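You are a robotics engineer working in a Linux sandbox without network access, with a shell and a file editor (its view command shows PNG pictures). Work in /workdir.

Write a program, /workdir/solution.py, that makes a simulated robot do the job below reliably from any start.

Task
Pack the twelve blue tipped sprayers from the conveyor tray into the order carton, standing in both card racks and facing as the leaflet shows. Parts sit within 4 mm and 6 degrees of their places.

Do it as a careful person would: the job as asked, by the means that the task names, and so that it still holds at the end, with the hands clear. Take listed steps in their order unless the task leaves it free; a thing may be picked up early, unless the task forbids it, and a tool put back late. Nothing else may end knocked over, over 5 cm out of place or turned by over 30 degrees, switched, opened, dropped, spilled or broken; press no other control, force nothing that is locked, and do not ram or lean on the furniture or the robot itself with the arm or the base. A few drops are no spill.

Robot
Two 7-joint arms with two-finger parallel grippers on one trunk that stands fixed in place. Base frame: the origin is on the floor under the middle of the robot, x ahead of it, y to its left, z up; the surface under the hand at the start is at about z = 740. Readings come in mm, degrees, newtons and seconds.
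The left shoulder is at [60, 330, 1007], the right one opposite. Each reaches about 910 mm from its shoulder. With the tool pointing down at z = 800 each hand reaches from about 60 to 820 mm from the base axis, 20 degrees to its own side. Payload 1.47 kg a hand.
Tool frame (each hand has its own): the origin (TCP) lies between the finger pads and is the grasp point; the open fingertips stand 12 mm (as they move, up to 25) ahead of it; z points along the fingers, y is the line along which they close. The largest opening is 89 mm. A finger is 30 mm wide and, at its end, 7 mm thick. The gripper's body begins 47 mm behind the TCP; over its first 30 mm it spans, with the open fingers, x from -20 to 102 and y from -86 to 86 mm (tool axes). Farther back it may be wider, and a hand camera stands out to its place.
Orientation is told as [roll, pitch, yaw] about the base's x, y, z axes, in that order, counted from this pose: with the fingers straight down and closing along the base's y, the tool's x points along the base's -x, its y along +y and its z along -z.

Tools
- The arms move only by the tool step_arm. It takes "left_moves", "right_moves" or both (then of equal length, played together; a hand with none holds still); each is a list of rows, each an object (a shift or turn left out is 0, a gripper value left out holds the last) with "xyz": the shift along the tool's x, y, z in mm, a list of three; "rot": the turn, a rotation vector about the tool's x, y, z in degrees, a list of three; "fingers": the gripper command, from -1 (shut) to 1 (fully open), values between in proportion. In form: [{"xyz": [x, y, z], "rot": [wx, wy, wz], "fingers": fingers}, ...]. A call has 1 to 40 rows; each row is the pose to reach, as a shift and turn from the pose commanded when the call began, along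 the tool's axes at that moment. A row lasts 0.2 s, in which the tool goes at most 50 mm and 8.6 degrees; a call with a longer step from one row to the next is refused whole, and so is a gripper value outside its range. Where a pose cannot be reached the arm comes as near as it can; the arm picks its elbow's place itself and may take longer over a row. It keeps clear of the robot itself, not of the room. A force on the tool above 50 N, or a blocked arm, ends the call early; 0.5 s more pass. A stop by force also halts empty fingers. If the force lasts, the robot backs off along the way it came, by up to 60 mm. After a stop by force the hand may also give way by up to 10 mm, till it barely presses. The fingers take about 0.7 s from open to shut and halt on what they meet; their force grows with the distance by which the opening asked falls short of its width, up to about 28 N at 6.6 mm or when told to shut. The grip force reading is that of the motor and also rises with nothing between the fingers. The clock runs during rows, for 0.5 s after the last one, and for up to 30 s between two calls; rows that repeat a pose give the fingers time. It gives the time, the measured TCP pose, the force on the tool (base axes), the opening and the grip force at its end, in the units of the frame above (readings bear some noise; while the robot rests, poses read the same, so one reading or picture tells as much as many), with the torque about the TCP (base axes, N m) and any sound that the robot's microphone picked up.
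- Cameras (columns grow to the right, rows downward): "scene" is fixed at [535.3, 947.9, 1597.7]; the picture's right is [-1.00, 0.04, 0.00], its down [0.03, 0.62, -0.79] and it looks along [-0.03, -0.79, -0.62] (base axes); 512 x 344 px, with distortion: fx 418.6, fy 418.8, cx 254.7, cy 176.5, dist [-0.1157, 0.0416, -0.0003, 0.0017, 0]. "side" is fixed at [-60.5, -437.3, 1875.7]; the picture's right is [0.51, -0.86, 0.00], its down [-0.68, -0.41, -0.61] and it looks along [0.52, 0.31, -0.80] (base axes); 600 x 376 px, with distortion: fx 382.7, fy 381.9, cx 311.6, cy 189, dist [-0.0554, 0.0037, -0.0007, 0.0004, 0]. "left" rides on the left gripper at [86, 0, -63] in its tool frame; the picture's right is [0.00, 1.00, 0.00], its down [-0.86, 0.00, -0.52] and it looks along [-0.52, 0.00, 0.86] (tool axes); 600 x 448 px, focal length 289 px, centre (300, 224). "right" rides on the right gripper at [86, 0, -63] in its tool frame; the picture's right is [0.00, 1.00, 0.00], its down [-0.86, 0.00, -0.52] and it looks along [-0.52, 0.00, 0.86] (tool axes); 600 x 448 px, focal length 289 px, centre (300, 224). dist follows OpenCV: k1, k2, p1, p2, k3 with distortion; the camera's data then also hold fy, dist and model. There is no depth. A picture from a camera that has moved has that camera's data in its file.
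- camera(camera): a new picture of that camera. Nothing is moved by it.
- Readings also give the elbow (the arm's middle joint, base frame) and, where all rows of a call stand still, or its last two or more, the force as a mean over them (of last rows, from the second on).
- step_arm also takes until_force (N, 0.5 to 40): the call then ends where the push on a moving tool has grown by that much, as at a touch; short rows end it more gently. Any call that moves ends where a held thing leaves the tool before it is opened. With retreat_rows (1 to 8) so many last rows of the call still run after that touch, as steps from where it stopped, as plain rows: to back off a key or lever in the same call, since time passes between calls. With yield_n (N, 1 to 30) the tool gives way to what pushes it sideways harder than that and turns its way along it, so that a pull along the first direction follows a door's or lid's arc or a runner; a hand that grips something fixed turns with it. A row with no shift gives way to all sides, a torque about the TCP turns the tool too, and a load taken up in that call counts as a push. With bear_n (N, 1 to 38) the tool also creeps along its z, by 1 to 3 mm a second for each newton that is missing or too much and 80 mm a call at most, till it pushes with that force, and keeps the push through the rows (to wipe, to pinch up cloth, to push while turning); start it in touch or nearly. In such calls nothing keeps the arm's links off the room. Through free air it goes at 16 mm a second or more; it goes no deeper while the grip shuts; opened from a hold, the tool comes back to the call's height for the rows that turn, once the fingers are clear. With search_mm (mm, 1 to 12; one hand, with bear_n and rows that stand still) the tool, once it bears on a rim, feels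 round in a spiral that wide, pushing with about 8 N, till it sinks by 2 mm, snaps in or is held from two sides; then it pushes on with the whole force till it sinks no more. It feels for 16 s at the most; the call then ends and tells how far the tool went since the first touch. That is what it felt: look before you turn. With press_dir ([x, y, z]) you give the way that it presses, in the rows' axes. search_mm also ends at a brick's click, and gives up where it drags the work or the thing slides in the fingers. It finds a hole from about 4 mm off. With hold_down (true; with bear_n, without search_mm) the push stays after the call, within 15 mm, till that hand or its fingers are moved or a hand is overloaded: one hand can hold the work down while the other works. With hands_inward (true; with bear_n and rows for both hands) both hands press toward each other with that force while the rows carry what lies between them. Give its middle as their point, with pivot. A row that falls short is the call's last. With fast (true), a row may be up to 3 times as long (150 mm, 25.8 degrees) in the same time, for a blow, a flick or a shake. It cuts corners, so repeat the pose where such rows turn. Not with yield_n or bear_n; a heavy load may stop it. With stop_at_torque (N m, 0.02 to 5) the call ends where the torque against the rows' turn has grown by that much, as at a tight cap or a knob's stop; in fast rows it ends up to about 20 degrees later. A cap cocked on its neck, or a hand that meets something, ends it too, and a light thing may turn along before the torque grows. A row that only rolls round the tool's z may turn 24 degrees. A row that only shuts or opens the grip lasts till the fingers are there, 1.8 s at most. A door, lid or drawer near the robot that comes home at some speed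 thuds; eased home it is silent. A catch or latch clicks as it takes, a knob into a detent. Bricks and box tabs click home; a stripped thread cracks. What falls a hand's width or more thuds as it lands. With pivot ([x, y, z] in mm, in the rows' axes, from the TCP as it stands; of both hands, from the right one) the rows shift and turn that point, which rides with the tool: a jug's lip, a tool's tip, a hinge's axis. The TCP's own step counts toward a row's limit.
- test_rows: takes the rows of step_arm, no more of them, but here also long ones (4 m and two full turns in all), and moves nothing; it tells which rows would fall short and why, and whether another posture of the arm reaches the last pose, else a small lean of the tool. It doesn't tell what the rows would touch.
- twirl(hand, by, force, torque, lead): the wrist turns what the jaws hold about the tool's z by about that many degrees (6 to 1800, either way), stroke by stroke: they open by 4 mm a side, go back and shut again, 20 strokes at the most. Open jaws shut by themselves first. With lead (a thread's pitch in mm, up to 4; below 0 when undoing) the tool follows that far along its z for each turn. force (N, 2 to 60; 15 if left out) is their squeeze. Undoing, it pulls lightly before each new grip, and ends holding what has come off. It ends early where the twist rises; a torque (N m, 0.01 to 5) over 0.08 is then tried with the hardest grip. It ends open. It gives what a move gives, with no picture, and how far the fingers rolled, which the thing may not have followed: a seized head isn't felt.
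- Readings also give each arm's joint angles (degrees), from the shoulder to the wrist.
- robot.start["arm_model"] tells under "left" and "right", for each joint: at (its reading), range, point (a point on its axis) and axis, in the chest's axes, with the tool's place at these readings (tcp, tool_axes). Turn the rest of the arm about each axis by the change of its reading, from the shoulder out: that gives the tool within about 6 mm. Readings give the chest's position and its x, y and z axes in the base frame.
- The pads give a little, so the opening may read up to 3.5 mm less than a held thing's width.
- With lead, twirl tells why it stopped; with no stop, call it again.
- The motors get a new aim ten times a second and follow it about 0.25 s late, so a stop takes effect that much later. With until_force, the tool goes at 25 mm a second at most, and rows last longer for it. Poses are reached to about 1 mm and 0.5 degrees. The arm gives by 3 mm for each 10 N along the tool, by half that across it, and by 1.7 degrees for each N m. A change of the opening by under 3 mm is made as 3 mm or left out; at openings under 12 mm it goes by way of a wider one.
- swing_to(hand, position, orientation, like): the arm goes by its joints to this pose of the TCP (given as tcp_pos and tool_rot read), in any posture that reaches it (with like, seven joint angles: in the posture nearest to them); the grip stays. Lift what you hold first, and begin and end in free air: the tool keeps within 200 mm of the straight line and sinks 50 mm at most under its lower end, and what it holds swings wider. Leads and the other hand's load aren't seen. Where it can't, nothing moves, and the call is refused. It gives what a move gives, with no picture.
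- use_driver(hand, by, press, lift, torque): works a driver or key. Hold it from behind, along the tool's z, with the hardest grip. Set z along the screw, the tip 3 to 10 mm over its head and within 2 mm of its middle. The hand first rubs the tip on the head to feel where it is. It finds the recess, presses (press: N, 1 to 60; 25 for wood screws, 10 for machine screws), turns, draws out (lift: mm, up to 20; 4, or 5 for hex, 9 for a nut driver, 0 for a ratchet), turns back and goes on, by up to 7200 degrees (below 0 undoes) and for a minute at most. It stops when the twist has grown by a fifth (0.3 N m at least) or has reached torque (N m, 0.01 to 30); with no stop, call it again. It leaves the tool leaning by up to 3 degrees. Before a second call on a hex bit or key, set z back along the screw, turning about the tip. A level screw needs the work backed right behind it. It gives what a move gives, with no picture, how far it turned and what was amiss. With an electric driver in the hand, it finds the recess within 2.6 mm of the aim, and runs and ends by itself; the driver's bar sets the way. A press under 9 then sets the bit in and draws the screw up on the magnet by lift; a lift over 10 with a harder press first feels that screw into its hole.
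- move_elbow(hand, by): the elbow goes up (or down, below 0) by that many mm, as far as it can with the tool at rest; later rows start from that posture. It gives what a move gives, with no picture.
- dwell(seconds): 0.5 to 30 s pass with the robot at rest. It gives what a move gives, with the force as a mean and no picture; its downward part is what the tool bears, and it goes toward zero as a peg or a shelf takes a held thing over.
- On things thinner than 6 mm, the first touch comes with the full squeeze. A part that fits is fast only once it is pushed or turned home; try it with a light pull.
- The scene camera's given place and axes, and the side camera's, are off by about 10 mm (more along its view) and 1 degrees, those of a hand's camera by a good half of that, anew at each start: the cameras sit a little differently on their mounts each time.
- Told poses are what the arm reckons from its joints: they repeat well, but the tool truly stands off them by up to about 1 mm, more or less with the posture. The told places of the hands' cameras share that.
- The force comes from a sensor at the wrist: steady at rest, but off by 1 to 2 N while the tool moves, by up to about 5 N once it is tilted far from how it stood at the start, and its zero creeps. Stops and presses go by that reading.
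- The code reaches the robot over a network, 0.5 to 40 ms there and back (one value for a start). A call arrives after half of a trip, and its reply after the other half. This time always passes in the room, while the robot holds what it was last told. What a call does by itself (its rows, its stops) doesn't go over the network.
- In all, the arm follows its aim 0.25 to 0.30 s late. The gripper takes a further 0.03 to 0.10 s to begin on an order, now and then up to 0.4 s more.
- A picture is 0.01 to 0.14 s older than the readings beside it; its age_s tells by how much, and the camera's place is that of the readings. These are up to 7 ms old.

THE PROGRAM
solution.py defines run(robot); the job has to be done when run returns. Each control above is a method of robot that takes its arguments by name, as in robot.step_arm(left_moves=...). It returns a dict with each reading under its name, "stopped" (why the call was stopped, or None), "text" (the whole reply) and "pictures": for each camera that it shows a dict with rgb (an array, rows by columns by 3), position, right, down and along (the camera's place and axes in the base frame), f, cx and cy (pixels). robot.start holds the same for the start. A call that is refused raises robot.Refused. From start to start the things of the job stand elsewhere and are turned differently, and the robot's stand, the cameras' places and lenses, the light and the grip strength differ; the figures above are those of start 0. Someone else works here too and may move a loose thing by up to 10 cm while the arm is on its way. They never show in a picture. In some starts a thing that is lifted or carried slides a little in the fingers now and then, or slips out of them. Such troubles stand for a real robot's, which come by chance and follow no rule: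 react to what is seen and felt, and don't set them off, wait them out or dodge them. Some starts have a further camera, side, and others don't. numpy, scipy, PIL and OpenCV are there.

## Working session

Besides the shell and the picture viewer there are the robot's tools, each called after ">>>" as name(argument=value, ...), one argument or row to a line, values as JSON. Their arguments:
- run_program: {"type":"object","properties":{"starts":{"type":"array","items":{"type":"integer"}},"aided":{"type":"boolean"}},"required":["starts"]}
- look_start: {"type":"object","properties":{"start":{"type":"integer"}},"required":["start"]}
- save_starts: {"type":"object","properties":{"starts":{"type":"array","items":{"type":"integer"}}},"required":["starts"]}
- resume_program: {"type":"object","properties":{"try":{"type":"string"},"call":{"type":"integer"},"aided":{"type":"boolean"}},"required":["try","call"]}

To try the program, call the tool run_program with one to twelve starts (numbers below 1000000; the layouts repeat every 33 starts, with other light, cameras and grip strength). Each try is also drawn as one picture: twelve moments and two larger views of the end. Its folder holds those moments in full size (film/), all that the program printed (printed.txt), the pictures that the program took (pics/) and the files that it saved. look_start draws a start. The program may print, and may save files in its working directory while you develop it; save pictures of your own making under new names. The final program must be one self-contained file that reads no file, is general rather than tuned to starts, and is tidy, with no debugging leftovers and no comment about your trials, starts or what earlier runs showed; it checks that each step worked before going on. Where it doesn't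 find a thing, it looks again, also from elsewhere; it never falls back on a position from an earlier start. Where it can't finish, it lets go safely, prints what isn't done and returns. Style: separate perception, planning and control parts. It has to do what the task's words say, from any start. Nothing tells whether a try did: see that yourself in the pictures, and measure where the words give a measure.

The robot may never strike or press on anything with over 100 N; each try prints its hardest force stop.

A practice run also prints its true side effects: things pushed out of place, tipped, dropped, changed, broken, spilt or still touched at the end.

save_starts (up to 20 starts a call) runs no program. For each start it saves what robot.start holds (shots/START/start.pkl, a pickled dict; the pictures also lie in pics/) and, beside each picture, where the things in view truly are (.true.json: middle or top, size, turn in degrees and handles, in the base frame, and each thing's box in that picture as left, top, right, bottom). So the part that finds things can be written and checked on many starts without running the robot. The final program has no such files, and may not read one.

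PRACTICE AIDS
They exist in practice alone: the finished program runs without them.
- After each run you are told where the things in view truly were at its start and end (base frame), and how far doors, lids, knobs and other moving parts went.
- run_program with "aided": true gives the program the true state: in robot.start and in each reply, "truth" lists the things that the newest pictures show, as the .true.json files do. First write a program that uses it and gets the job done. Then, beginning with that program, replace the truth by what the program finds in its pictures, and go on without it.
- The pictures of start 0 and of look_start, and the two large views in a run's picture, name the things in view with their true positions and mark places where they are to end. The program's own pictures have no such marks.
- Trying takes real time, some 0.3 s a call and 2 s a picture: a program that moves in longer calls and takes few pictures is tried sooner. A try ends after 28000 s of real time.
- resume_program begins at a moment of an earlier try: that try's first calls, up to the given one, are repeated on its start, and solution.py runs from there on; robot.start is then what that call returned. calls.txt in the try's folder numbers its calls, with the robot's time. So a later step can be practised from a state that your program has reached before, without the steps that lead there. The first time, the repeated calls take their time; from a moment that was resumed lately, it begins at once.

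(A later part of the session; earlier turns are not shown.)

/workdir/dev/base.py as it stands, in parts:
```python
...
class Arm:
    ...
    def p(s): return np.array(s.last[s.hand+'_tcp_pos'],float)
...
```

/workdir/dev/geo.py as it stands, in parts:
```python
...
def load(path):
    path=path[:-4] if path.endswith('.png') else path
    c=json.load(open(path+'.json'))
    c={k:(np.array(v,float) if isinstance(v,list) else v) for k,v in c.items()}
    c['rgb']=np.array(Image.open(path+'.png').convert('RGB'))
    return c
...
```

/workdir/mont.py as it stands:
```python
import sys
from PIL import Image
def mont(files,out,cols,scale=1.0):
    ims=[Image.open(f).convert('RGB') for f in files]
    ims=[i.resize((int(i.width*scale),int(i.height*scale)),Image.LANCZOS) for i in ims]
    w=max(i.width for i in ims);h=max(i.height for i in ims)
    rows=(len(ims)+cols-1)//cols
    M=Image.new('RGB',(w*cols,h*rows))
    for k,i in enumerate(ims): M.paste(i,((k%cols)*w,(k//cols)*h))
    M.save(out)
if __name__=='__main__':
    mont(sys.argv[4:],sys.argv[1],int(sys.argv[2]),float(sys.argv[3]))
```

View /tmp/m.png

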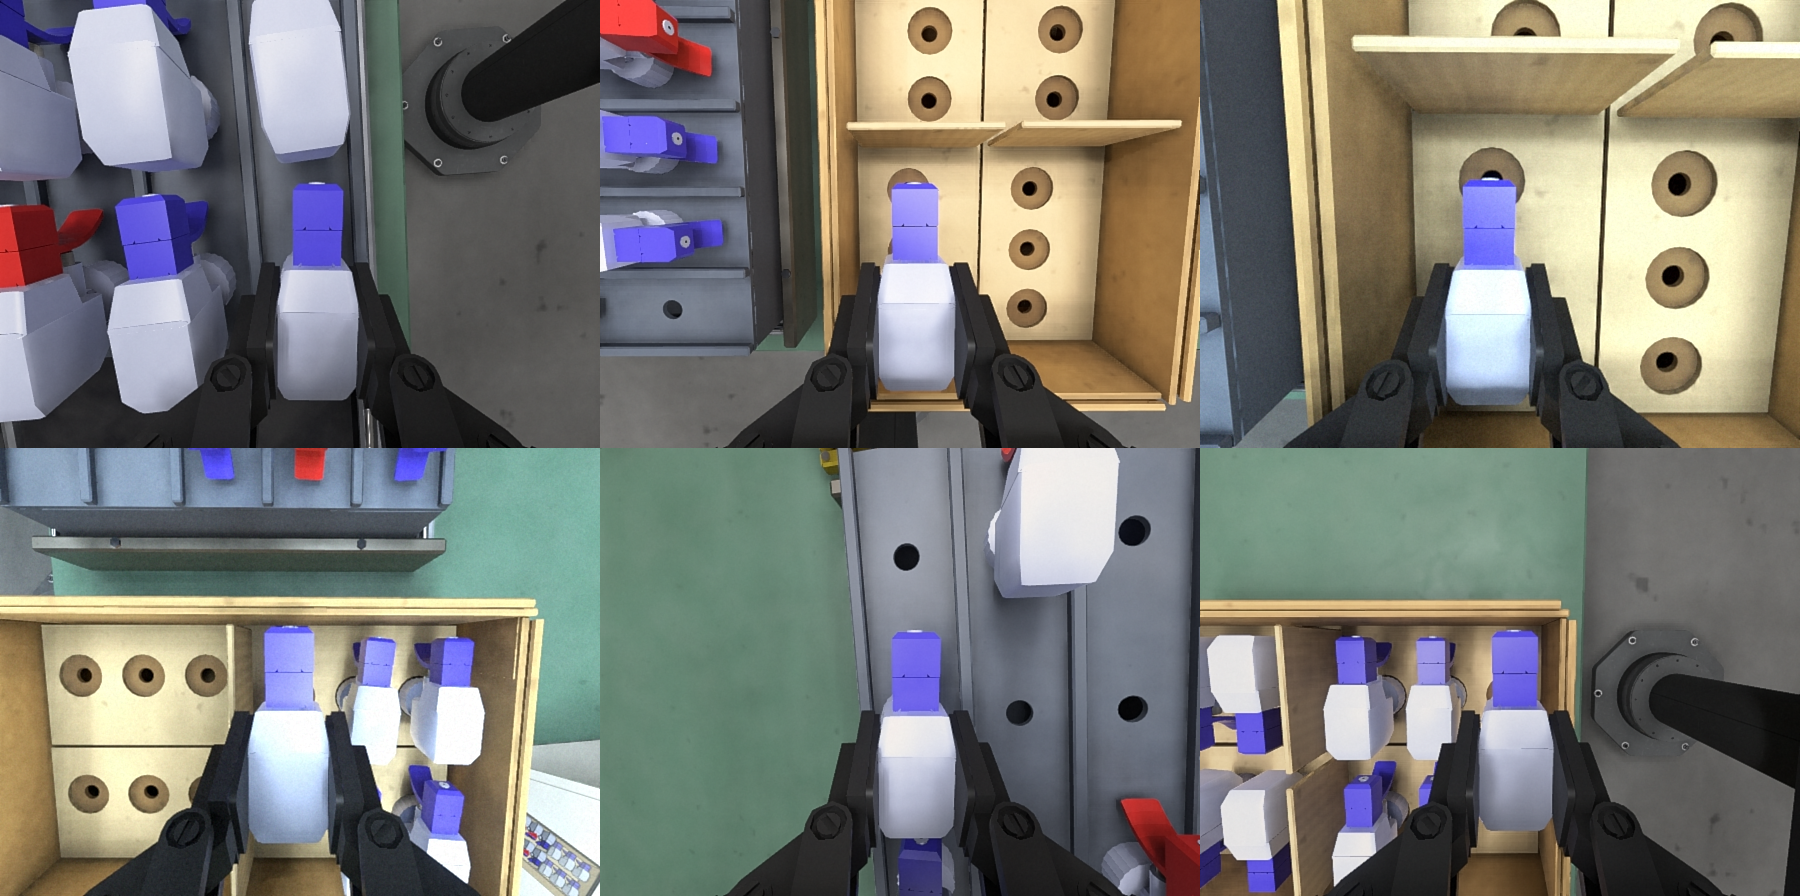

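```bash
cd /workdir; ls runs/003_start0/pics | grep png | tr '\n' ' '; cat dev/geo.py dev/ba2.py | cut -c1-220; p=runs/003_start0/pics; python mont.py /tmp/m.png 4 0.75 $(ls $p/*left.png $p/*right.png | grep -v 000_)
```

```text
000_left.png 000_right.png 000_scene.png 000_side.png 002_left.png 004_left.png 007_left.png 009_left.png 011_left.png 013_left.png 016_left.png 019_right.png 021_right.png 023_right.png 025_right.png 028_right.png 030_right.png 032_right.png import numpy as np, json, cv2, pickle
from PIL import Image
def load(path):
    path=path[:-4] if path.endswith('.png') else path
    c=json.load(open(path+'.json'))
    c={k:(np.array(v,float) if isinstance(v,list) else v) for k,v in c.items()}
    c['rgb']=np.array(Image.open(path+'.png').convert('RGB'))
    return c
def Rc(c): return np.array([c['right'],c['down'],c['along']])
def K(c): return np.array([[c['f'],0,c['cx']],[0,c.get('fy',c['f']),c['cy']],[0,0,1.]])
def ray(c,uv):
    uv=np.atleast_2d(np.array(uv,float))
    p=cv2.undistortPoints(uv.reshape(-1,1,2),K(c),c.get('dist',np.zeros(5))).reshape(-1,2)
    d=np.c_[p,np.ones(len(p))]@Rc(c)
    return d/np.linalg.norm(d,axis=1,keepdims=True)
def proj(c,P):
    P=np.atleast_2d(np.array(P,float))
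    q=(P-c['position'])@Rc(c).T
    return cv2.projectPoints(q.reshape(-1,1,3),np.zeros(3),np.zeros(3),K(c),c.get('dist',np.zeros(5)))[0].reshape(-1,2)
def onz(c,uv,z):
    d=ray(c,uv); return c['position']+d*((z-c['position'][2])/d[:,2])[:,None]
def tri(obs):
    A=np.zeros((3,3));b=np.zeros(3)
    for c,uv in obs:
        d=ray(c,uv)[0];M=np.eye(3)-np.outer(d,d);A+=M;b+=M@c['position']
    return np.linalg.solve(A,b)
import sys,glob; sys.path.insert(0,'dev')
from geo import *
from scipy.optimize import least_squares
from scipy.spatial.transform import Rotation as Rot
from scipy.ndimage import map_coordinates, gaussian_filter
np.set_printoptions(precision=2,suppress=True,linewidth=150)
fs=sorted(glob.glob('runs/006*/pics/*_%s.png'%sys.argv[1]))
cams=[(load(f),1) for f in fs[-8:-1]]
def pr(c,m,P):
    q=(P-c['position'])@Rc(c).T
    q=(q-m[:3])@Rot.from_rotvec(m[3:6],degrees=True).as_matrix()
    return q[...,:2]/q[...,2:]*c['f']*(1+m[-2]/100)+[c['cx'],c['cy']]
# params: mount6, racks 4x3, dims: x1,x2,x3,yoff,r,zdeck, r2,depth
x0=np.r_[np.zeros(6),698,-289,-1,716,-444,-6,685,-2,0,685,-101,0,34,82.5,131,8,16.5,812,5.8,4,0,0]
th=np.linspace(0,2*np.pi,32,endpoint=False)
def pts(x,grp,inner,dr=0):
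    d=x[18:];out=[]
    for k in (2*grp,2*grp+1):
        cx,cy,a=x[6+3*k:9+3*k];a=np.radians(a);R=np.array([[np.cos(a),-np.sin(a)],[np.sin(a),np.cos(a)]])
        for s in (1,-1):
            for hx in d[:3]:
                r=(d[6] if inner else d[4])+dr
                p=np.c_[s*hx+r*np.cos(th),-s*d[3]+r*np.sin(th)]@R.T+[cx,cy]
                out.append(np.c_[p,np.full(len(th),d[5]+6*grp-(d[7] if inner else 0))])
    return np.concatenate(out)
x=x0.copy()
for it,w in enumerate([12,10,8,6,4,3,2,2,2]):
    obs=[]
    for c,g in cams:
      G=gaussian_filter(np.log(c['rgb'].astype(float).mean(2)+10),.7)
      for inner in ([0] if it<5 else [0,1]):
        u=pr(c,x,pts(x,g,inner));n=pr(c,x,pts(x,g,inner,.5))-u
        t=np.roll(u.reshape(-1,32,2),1,1)-np.roll(u.reshape(-1,32,2),-1,1);t=t.reshape(-1,2);nn=np.c_[t[:,1],-t[:,0]];nn/=np.linalg.norm(nn,axis=1,keepdims=True);n=nn*np.sign((nn*n).sum(1))[:,None]
        s=np.arange(-w-1,w+1.01,.25);S=u[:,None]+s[None,:,None]*n[:,None]
        v=map_coordinates(G,[S[...,1]-.5,S[...,0]-.5],order=3,cval=np.nan,prefilter=False);gr=v[:,4:]-v[:,:-4];gr=np.nan_to_num(gr,nan=-9)
        k=gr.argmax(1);ok=(gr.max(1)>.05)&(k>0)&(k<gr.shape[1]-1)&(gr.min(1)>-8)
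        k=np.clip(k,1,gr.shape[1]-2);i=np.arange(len(k));a,b,cc=gr[i,k-1],gr[i,k],gr[i,k+1]
        off=s[2:-2][k]+.25*.5*(a-cc)/(a-2*b+cc-1e-9)
        obs.append((c,g,inner,ok,u+off[:,None]*n,n))
    def res(x):
        r=[((pr(c,x,pts(x,g,inner))-e)*n).sum(1)[ok]*(.3 if inner else 1) for c,g,inner,ok,e,n in obs]
        r=np.concatenate(r);fsn=max(.3,w/6);r=np.sign(r)*np.sqrt(np.log1p((r/fsn)**2))*fsn
        return np.concatenate([r]+[(x-x0)/np.r_[[5]*3,[.6]*3,[3,3,2]*4,[2]*4,.5,5,1,2,float(sys.argv[2]),1]*(3 if it<4 else .3)])
    s=least_squares(res,x,x_scale='jac');x=s.x
    print(w,len(s.fun),np.median(abs(s.fun)).round(3),x)

print('deck z in carton',x[23]+6)
```

View /tmp/m.png

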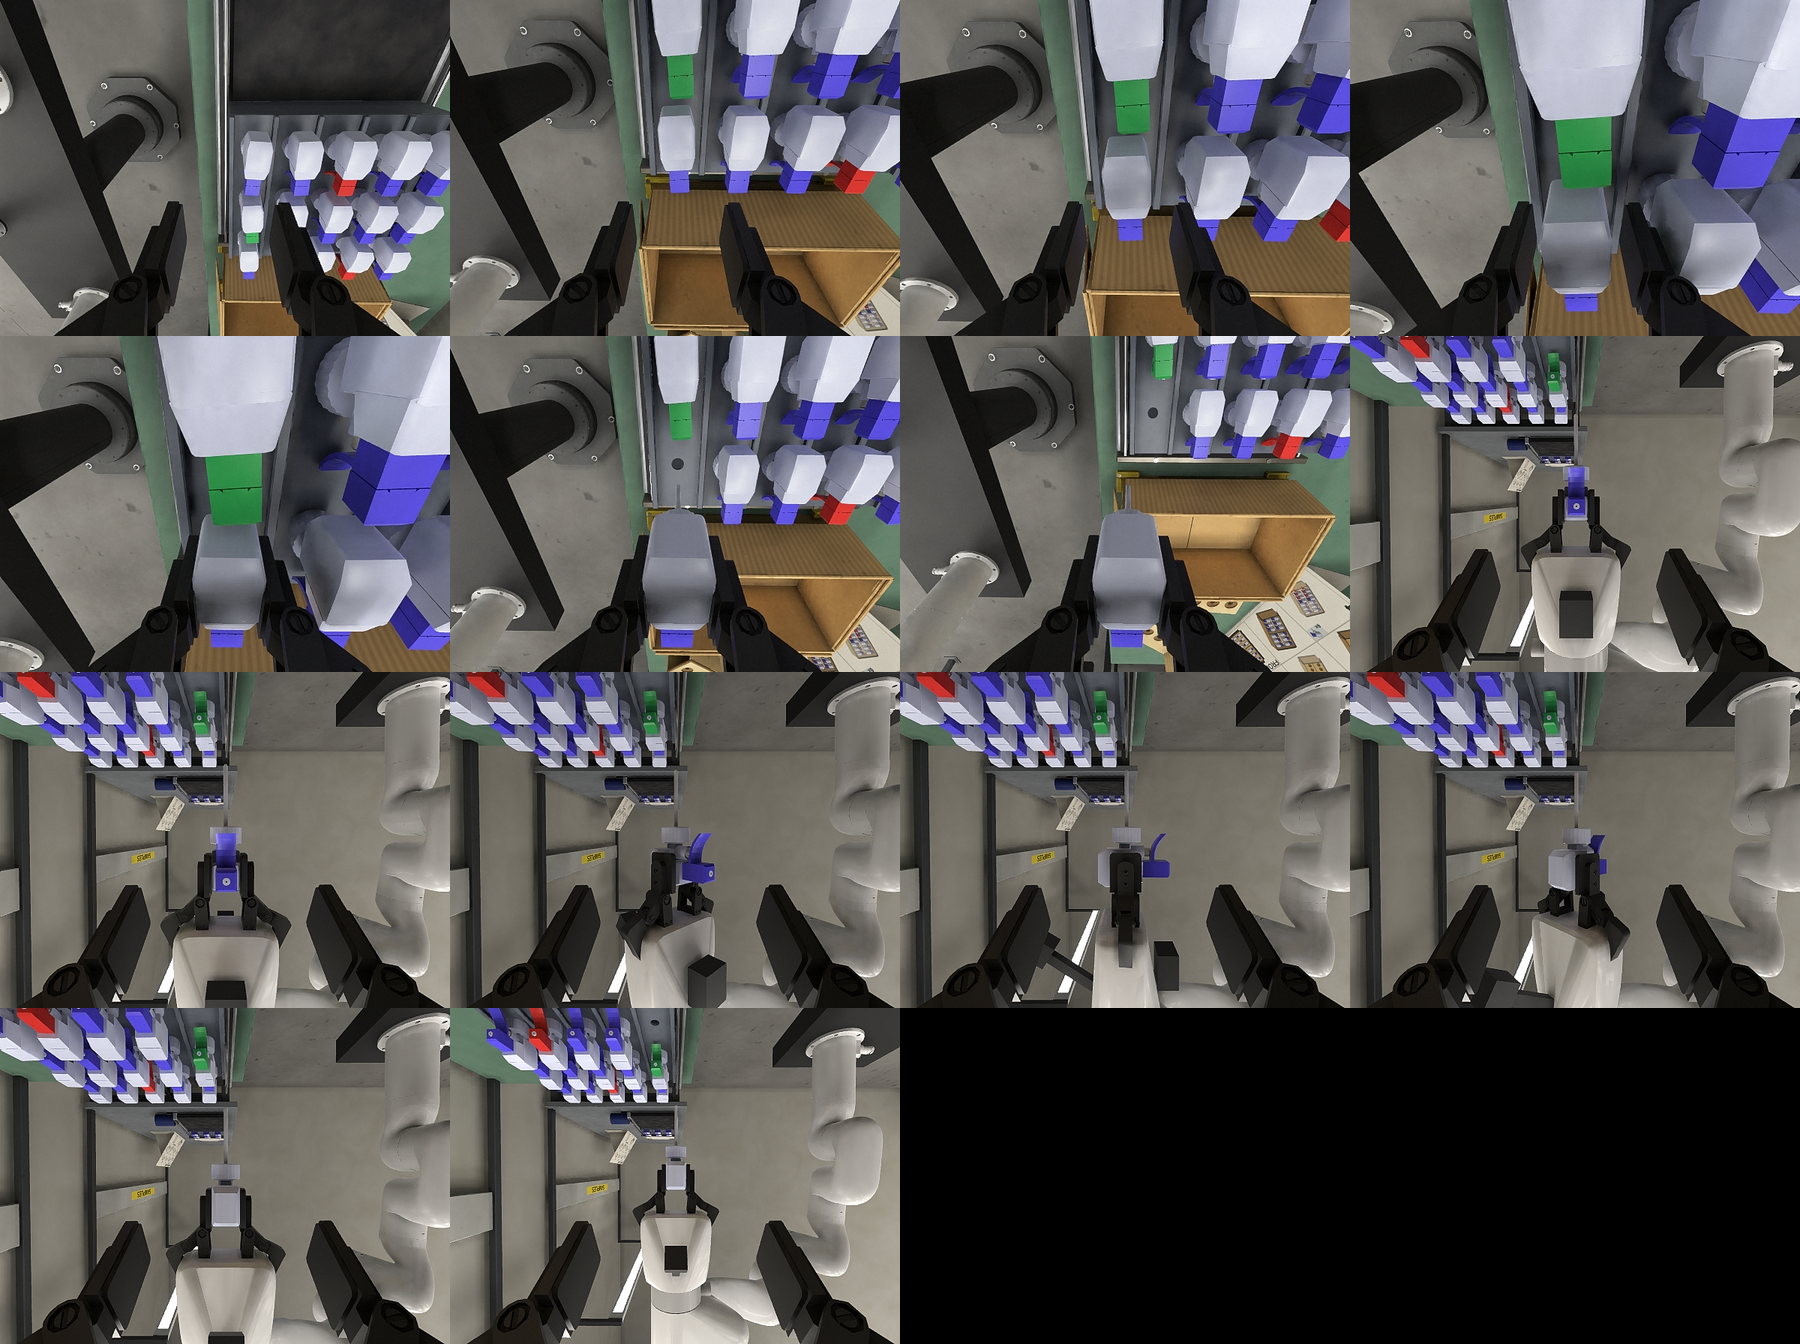

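```bash
cd /workdir; cat > dev/crop.py <<'E'
import sys
from PIL import Image, ImageDraw
# crop.py out cols scale file:x0,y0,x1,y1 ...
def crop(spec,s):
    f,b=spec.split(':');b=list(map(int,b.split(',')))
    im=Image.open(f).convert('RGB').crop(b);im=im.resize((int(im.width*s),int(im.height*s)),Image.BICUBIC)
    d=ImageDraw.Draw(im)
    for x in range((b[0]+19)//20*20,b[2],20): d.line([((x-b[0])*s,0),((x-b[0])*s,6)],fill=(255,255,0));d.text(((x-b[0])*s+2,6),str(x),fill=(255,255,0))
    for y in range((b[1]+19)//20*20,b[3],20): d.line([(0,(y-b[1])*s),(6,(y-b[1])*s)],fill=(255,255,0));d.text((8,(y-b[1])*s-5),str(y),fill=(255,255,0))
    return im
ims=[crop(a,float(sys.argv[3])) for a in sys.argv[4:]];c=int(sys.argv[2])
rows=[ims[i:i+c] for i in range(0,len(ims),c)]
M=Image.new('RGB',(max(sum(i.width for i in r) for r in rows),sum(max(i.height for i in r) for r in rows)));y=0
for r in rows:
    x=0
    for i in r: M.paste(i,(x,y));x+=i.width
    y+=max(i.height for i in r)
M.save(sys.argv[1])
E
p=runs/010_start9/pics; q=runs/003_start0/pics; python dev/crop.py /tmp/m.png 3 3.2 $p/114_left.png:0,0,250,280 $p/114_left.png:90,170,240,430 $p/375_left.png:370,0,540,170 $q/009_left.png:380,60,600,420 $q/025_right.png:250,150,380,290 $q/023_right.png:250,150,380,290
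```

```text
(no output)
```

View /tmp/m.png

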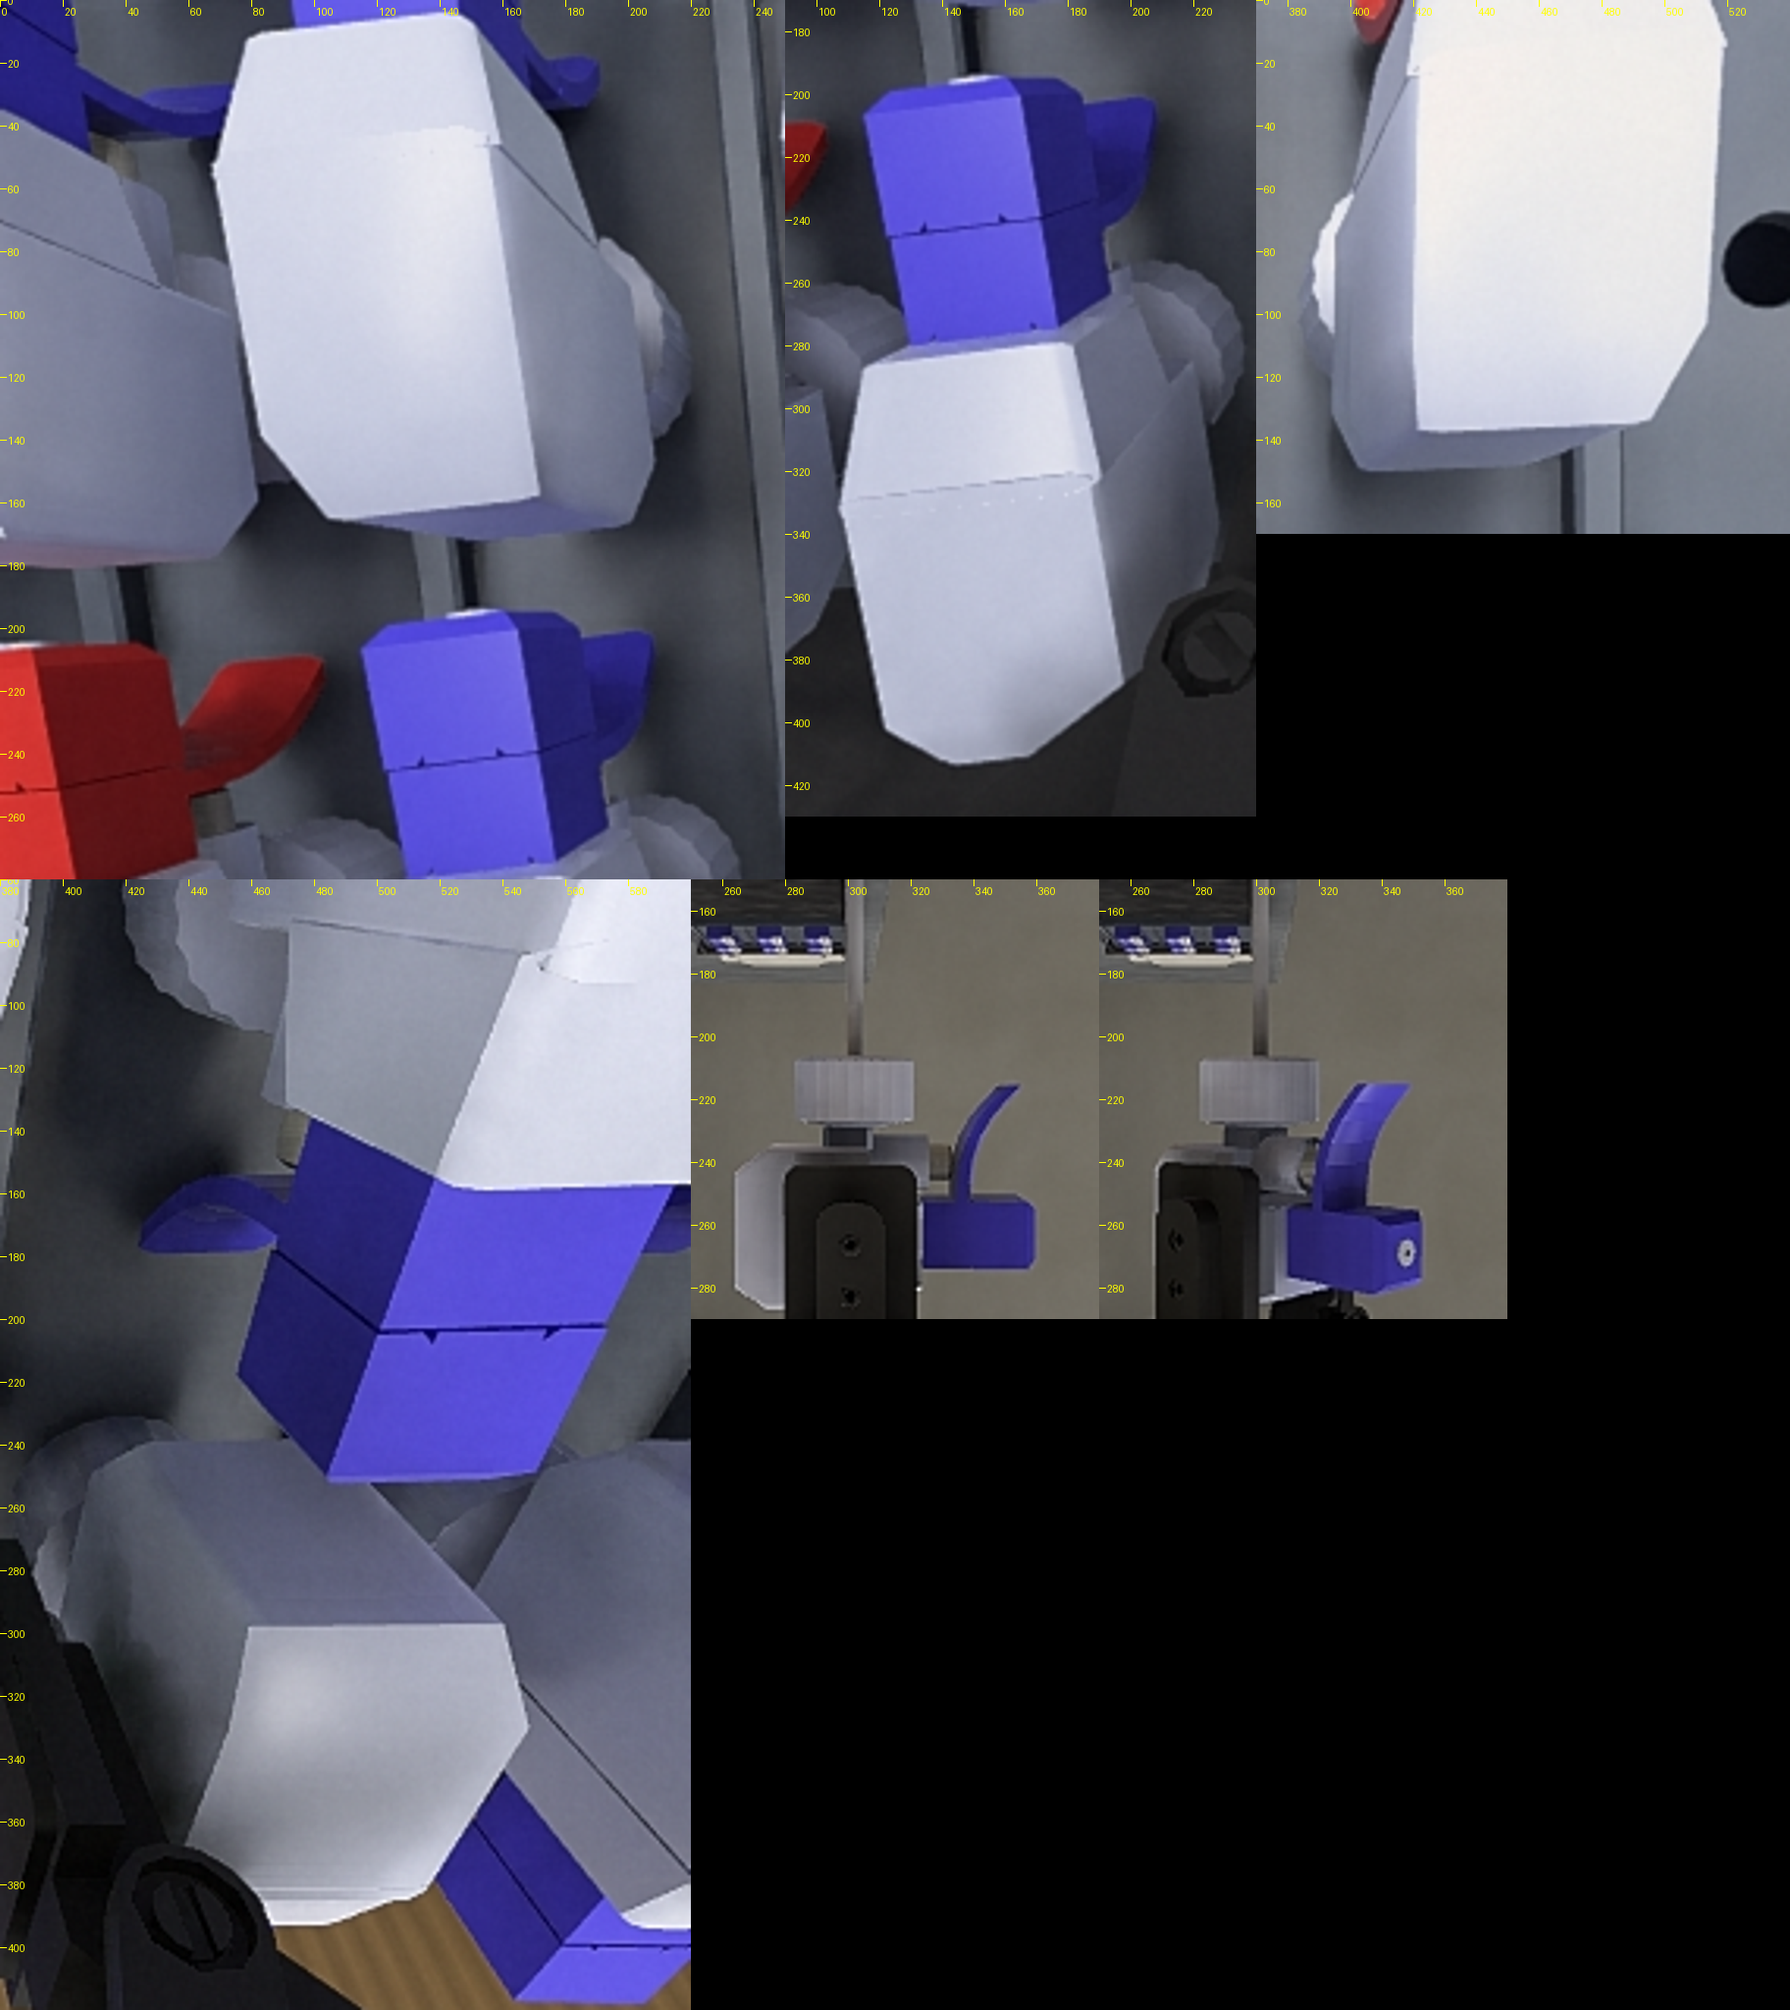

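```bash
cd /workdir; cat runs/010_start9/pics/114_left.json; echo; grep -m2 -h "stopped in" runs/010_start9/calls.txt | cut -c1-400; head -c 600 runs/010_start9/calls.txt; ls runs/010_start9; python - <<'E'
import pickle
s=pickle.load(open('/workdir/shots/3/start.pkl','rb'))
print(s.keys()); p=s['pictures']['right']; print({k:(v if k!='rgb' else v.shape) for k,v in p.items()})
import json
d=json.loads(open('/workdir/runs/010_start9/pictruth.jsonl').readline()); print(d['truth'][0]); print([t for t in d['truth'] if 'rack' in t['name']][:1])
E
p=runs/010_start; python mont.py /tmp/m.png 4 0.75 ${p}3/pics/003_right.png ${p}5/pics/003_right.png ${p}7/pics/003_right.png ${p}9/pics/003_right.png ${p}3/pics/006_right.png ${p}5/pics/009_right.png ${p}7/pics/016_right.png ${p}9/pics/022_right.png
```

```text
{"position": [561.2, 252.0, 1002.9], "right": [-0.9975, 0.0704, -0.003], "down": [0.0696, 0.9922, 0.1039], "along": [0.0102, 0.1034, -0.9946], "f": 289.3, "cx": 300.0, "cy": 224.0, "age_s": 0.111}
1 2.4 s swing_to
2 4.5 s swing_to
3 4.5 s camera
4 6.0 s step_arm
5 6.1 s camera
6 6.8 s step_arm
7 8.4 s step_arm
8 8.4 s camera
9 9.2 s step_arm
10 10.5 s step_arm
11 11.5 s step_arm
12 14.0 s step_arm
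13 15.2 s step_arm
14 15.2 s camera
15 16.4 s step_arm
16 17.9 s step_arm
17 19.7 s step_arm
18 20.9 s step_arm
19 20.9 s camera
20 23.2 s step_arm
21 24.8 s step_arm
22 26.6 s step_arm
23 28.2 s step_arm
24 29.2 s step_arm
25 30.2 s step_arm
26 31.7 s step_arm
27 33.5 s step_arm
28 33.5 s camera
29 34.2 s step_arm
30 36.9 s step_arm
31 36.9 s camera
32 38.5 s step_arm
33 39.7 s step_arm
34 40calls.txt
film
film.png
log.txt
pics
pictruth.jsonl
printed.txt
solution.py
dict_keys(['stopped', 'text', 't', 'left_tcp_pos', 'left_tool_rot', 'left_force', 'left_wrist_torque', 'left_opening', 'left_gripper_force', 'left_joint angles', 'left_elbow', 'right_tcp_pos', 'right_tool_rot', 'right_force', 'right_wrist_torque', 'right_opening', 'right_gripper_force', 'right_joint angles', 'right_elbow', 'chest position', 'chest axes', 'pictures', 'arm_model'])
{'position': array([ 348.4, -160.5, 1111.4]), 'right': array([-1.4e-03,  1.0e+00,  8.0e-04]), 'down': array([8.562e-01, 8.000e-04, 5.167e-01]), 'along': array([ 0.5167,  0.0015, -0.8562]), 'f': 289.3, 'cx': 300.0, 'cy': 224.0, 'age_s': 0.048, 'rgb': (448, 600, 3)}
{'name': 'card rack', 'centre': [684.0, -341.0, 809.0], 'size': [94.0, 316.0, 138.0], 'yaw': -98.0, 'tilt': 0, 'foot_top_z': [740.0, 878.0]}
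[{'name': 'card rack', 'centre': [684.0, -341.0, 809.0], 'size': [94.0, 316.0, 138.0], 'yaw': -98.0, 'tilt': 0, 'foot_top_z': [740.0, 878.0]}]Traceback (most recent call last):
  File "/workdir/mont.py", line 12, in <module>
    mont(sys.argv[4:],sys.argv[1],int(sys.argv[2]),float(sys.argv[3]))
    ~~~~^^^^^^^^^^^^^^^^^^^^^^^^^^^^^^^^^^^^^^^^^^^^^^^^^^^^^^^^^^^^^^
  File "/workdir/mont.py", line 4, in mont
    ims=[Image.open(f).convert('RGB') for f in files]
         ~~~~~~~~~~^^^
    fp = builtins.open(filename, "rb")
FileNotFoundError: [Errno 2] No such file or directory: 'runs/010_start3/pics/003_right.png'
```

View /tmp/m.png

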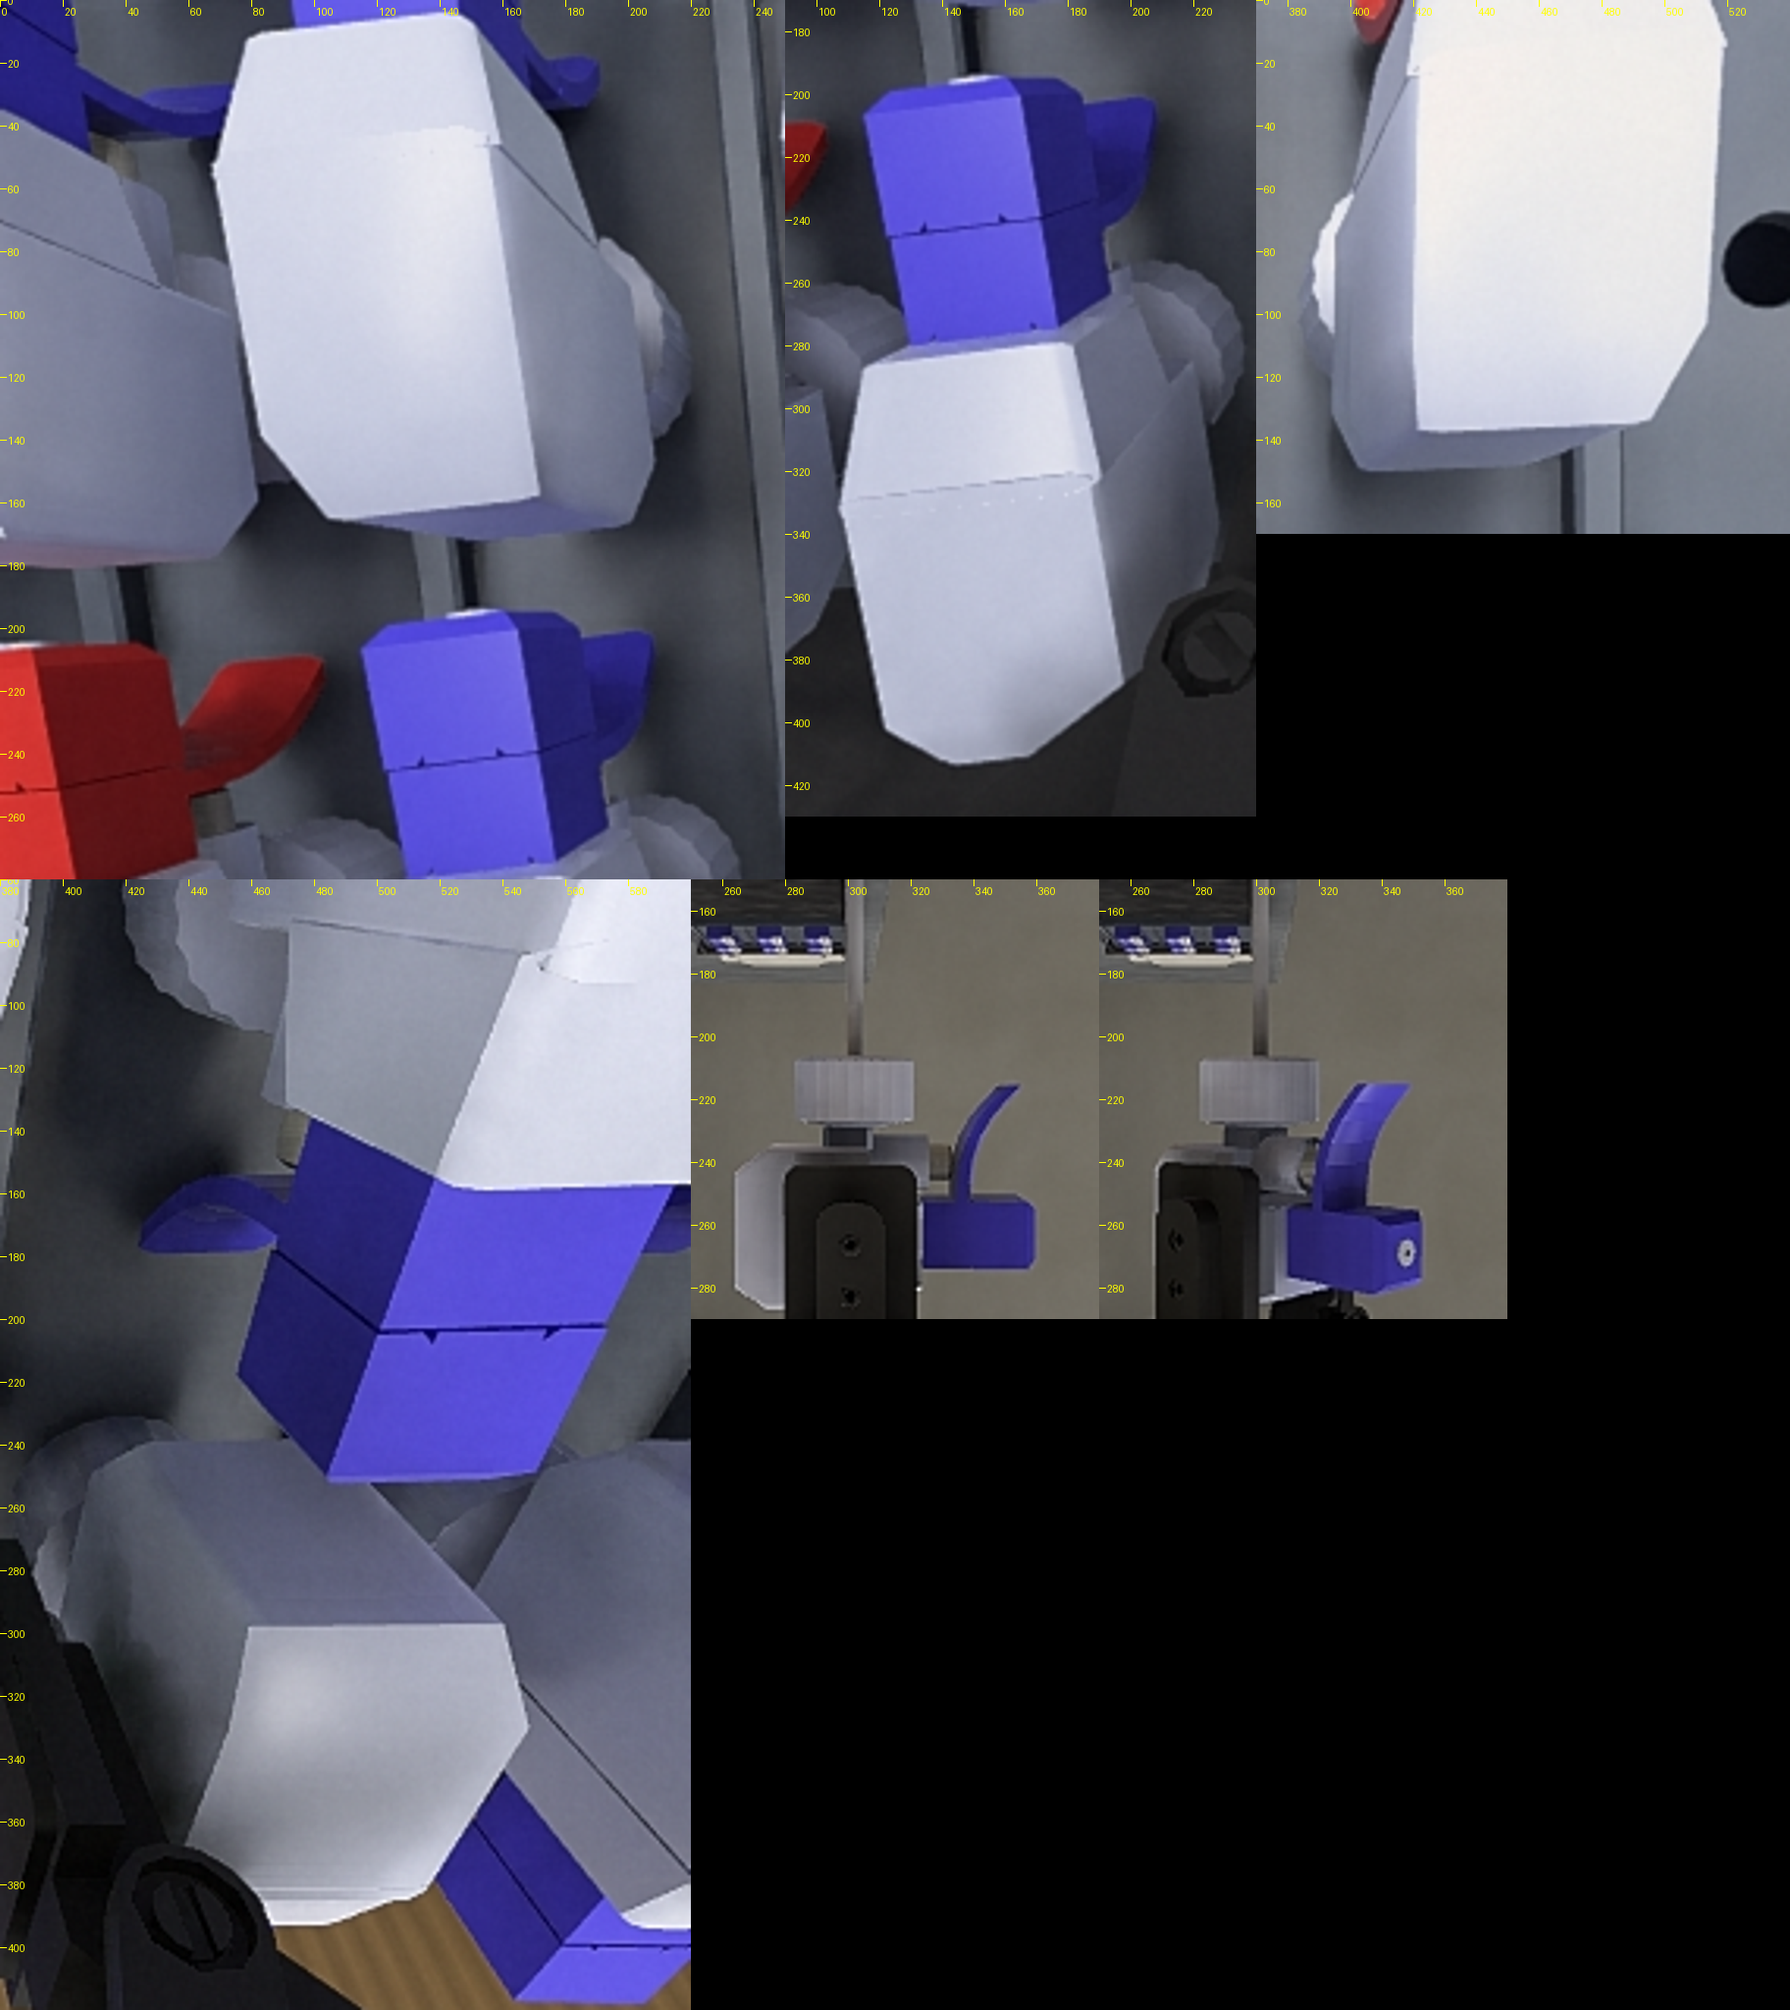

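```bash
cd /workdir; cat > dev/data.py <<'E'
import glob,json,os,numpy as np
from PIL import Image
def picture(f):
    c=json.load(open(f[:-4]+'.json'));c={k:(np.array(v,float) if isinstance(v,list) else v) for k,v in c.items()}
    c['rgb']=np.array(Image.open(f).convert('RGB'));return c
def index(run):
    fs=sorted((f for f in glob.glob(run+'/pics/*.png') if ('left' in f or 'right' in f) and not os.path.basename(f).startswith('000_')),key=lambda f:int(os.path.basename(f).split('_')[0]))
    ds=[json.loads(l) for l in open(run+'/pictruth.jsonl')]
    assert len(fs)==len(ds),(len(fs),len(ds))
    for f,d in zip(fs,ds): d['file']=f;assert d['hand'] in f
    return ds
E
python - <<'E'
import sys; sys.path.insert(0,'dev'); sys.path.insert(0,'.')
from data import *; from mont import mont
I={s:index(f'runs/010_start{s}') for s in (3,5,7,9)}
mont([I[s][0]['file'] for s in I]+[I[3][1]['file'],I[5][2]['file'],I[7][3]['file'],I[9][4]['file']],'/tmp/m.png',4,.75)
E
```

```text
(no output)
```

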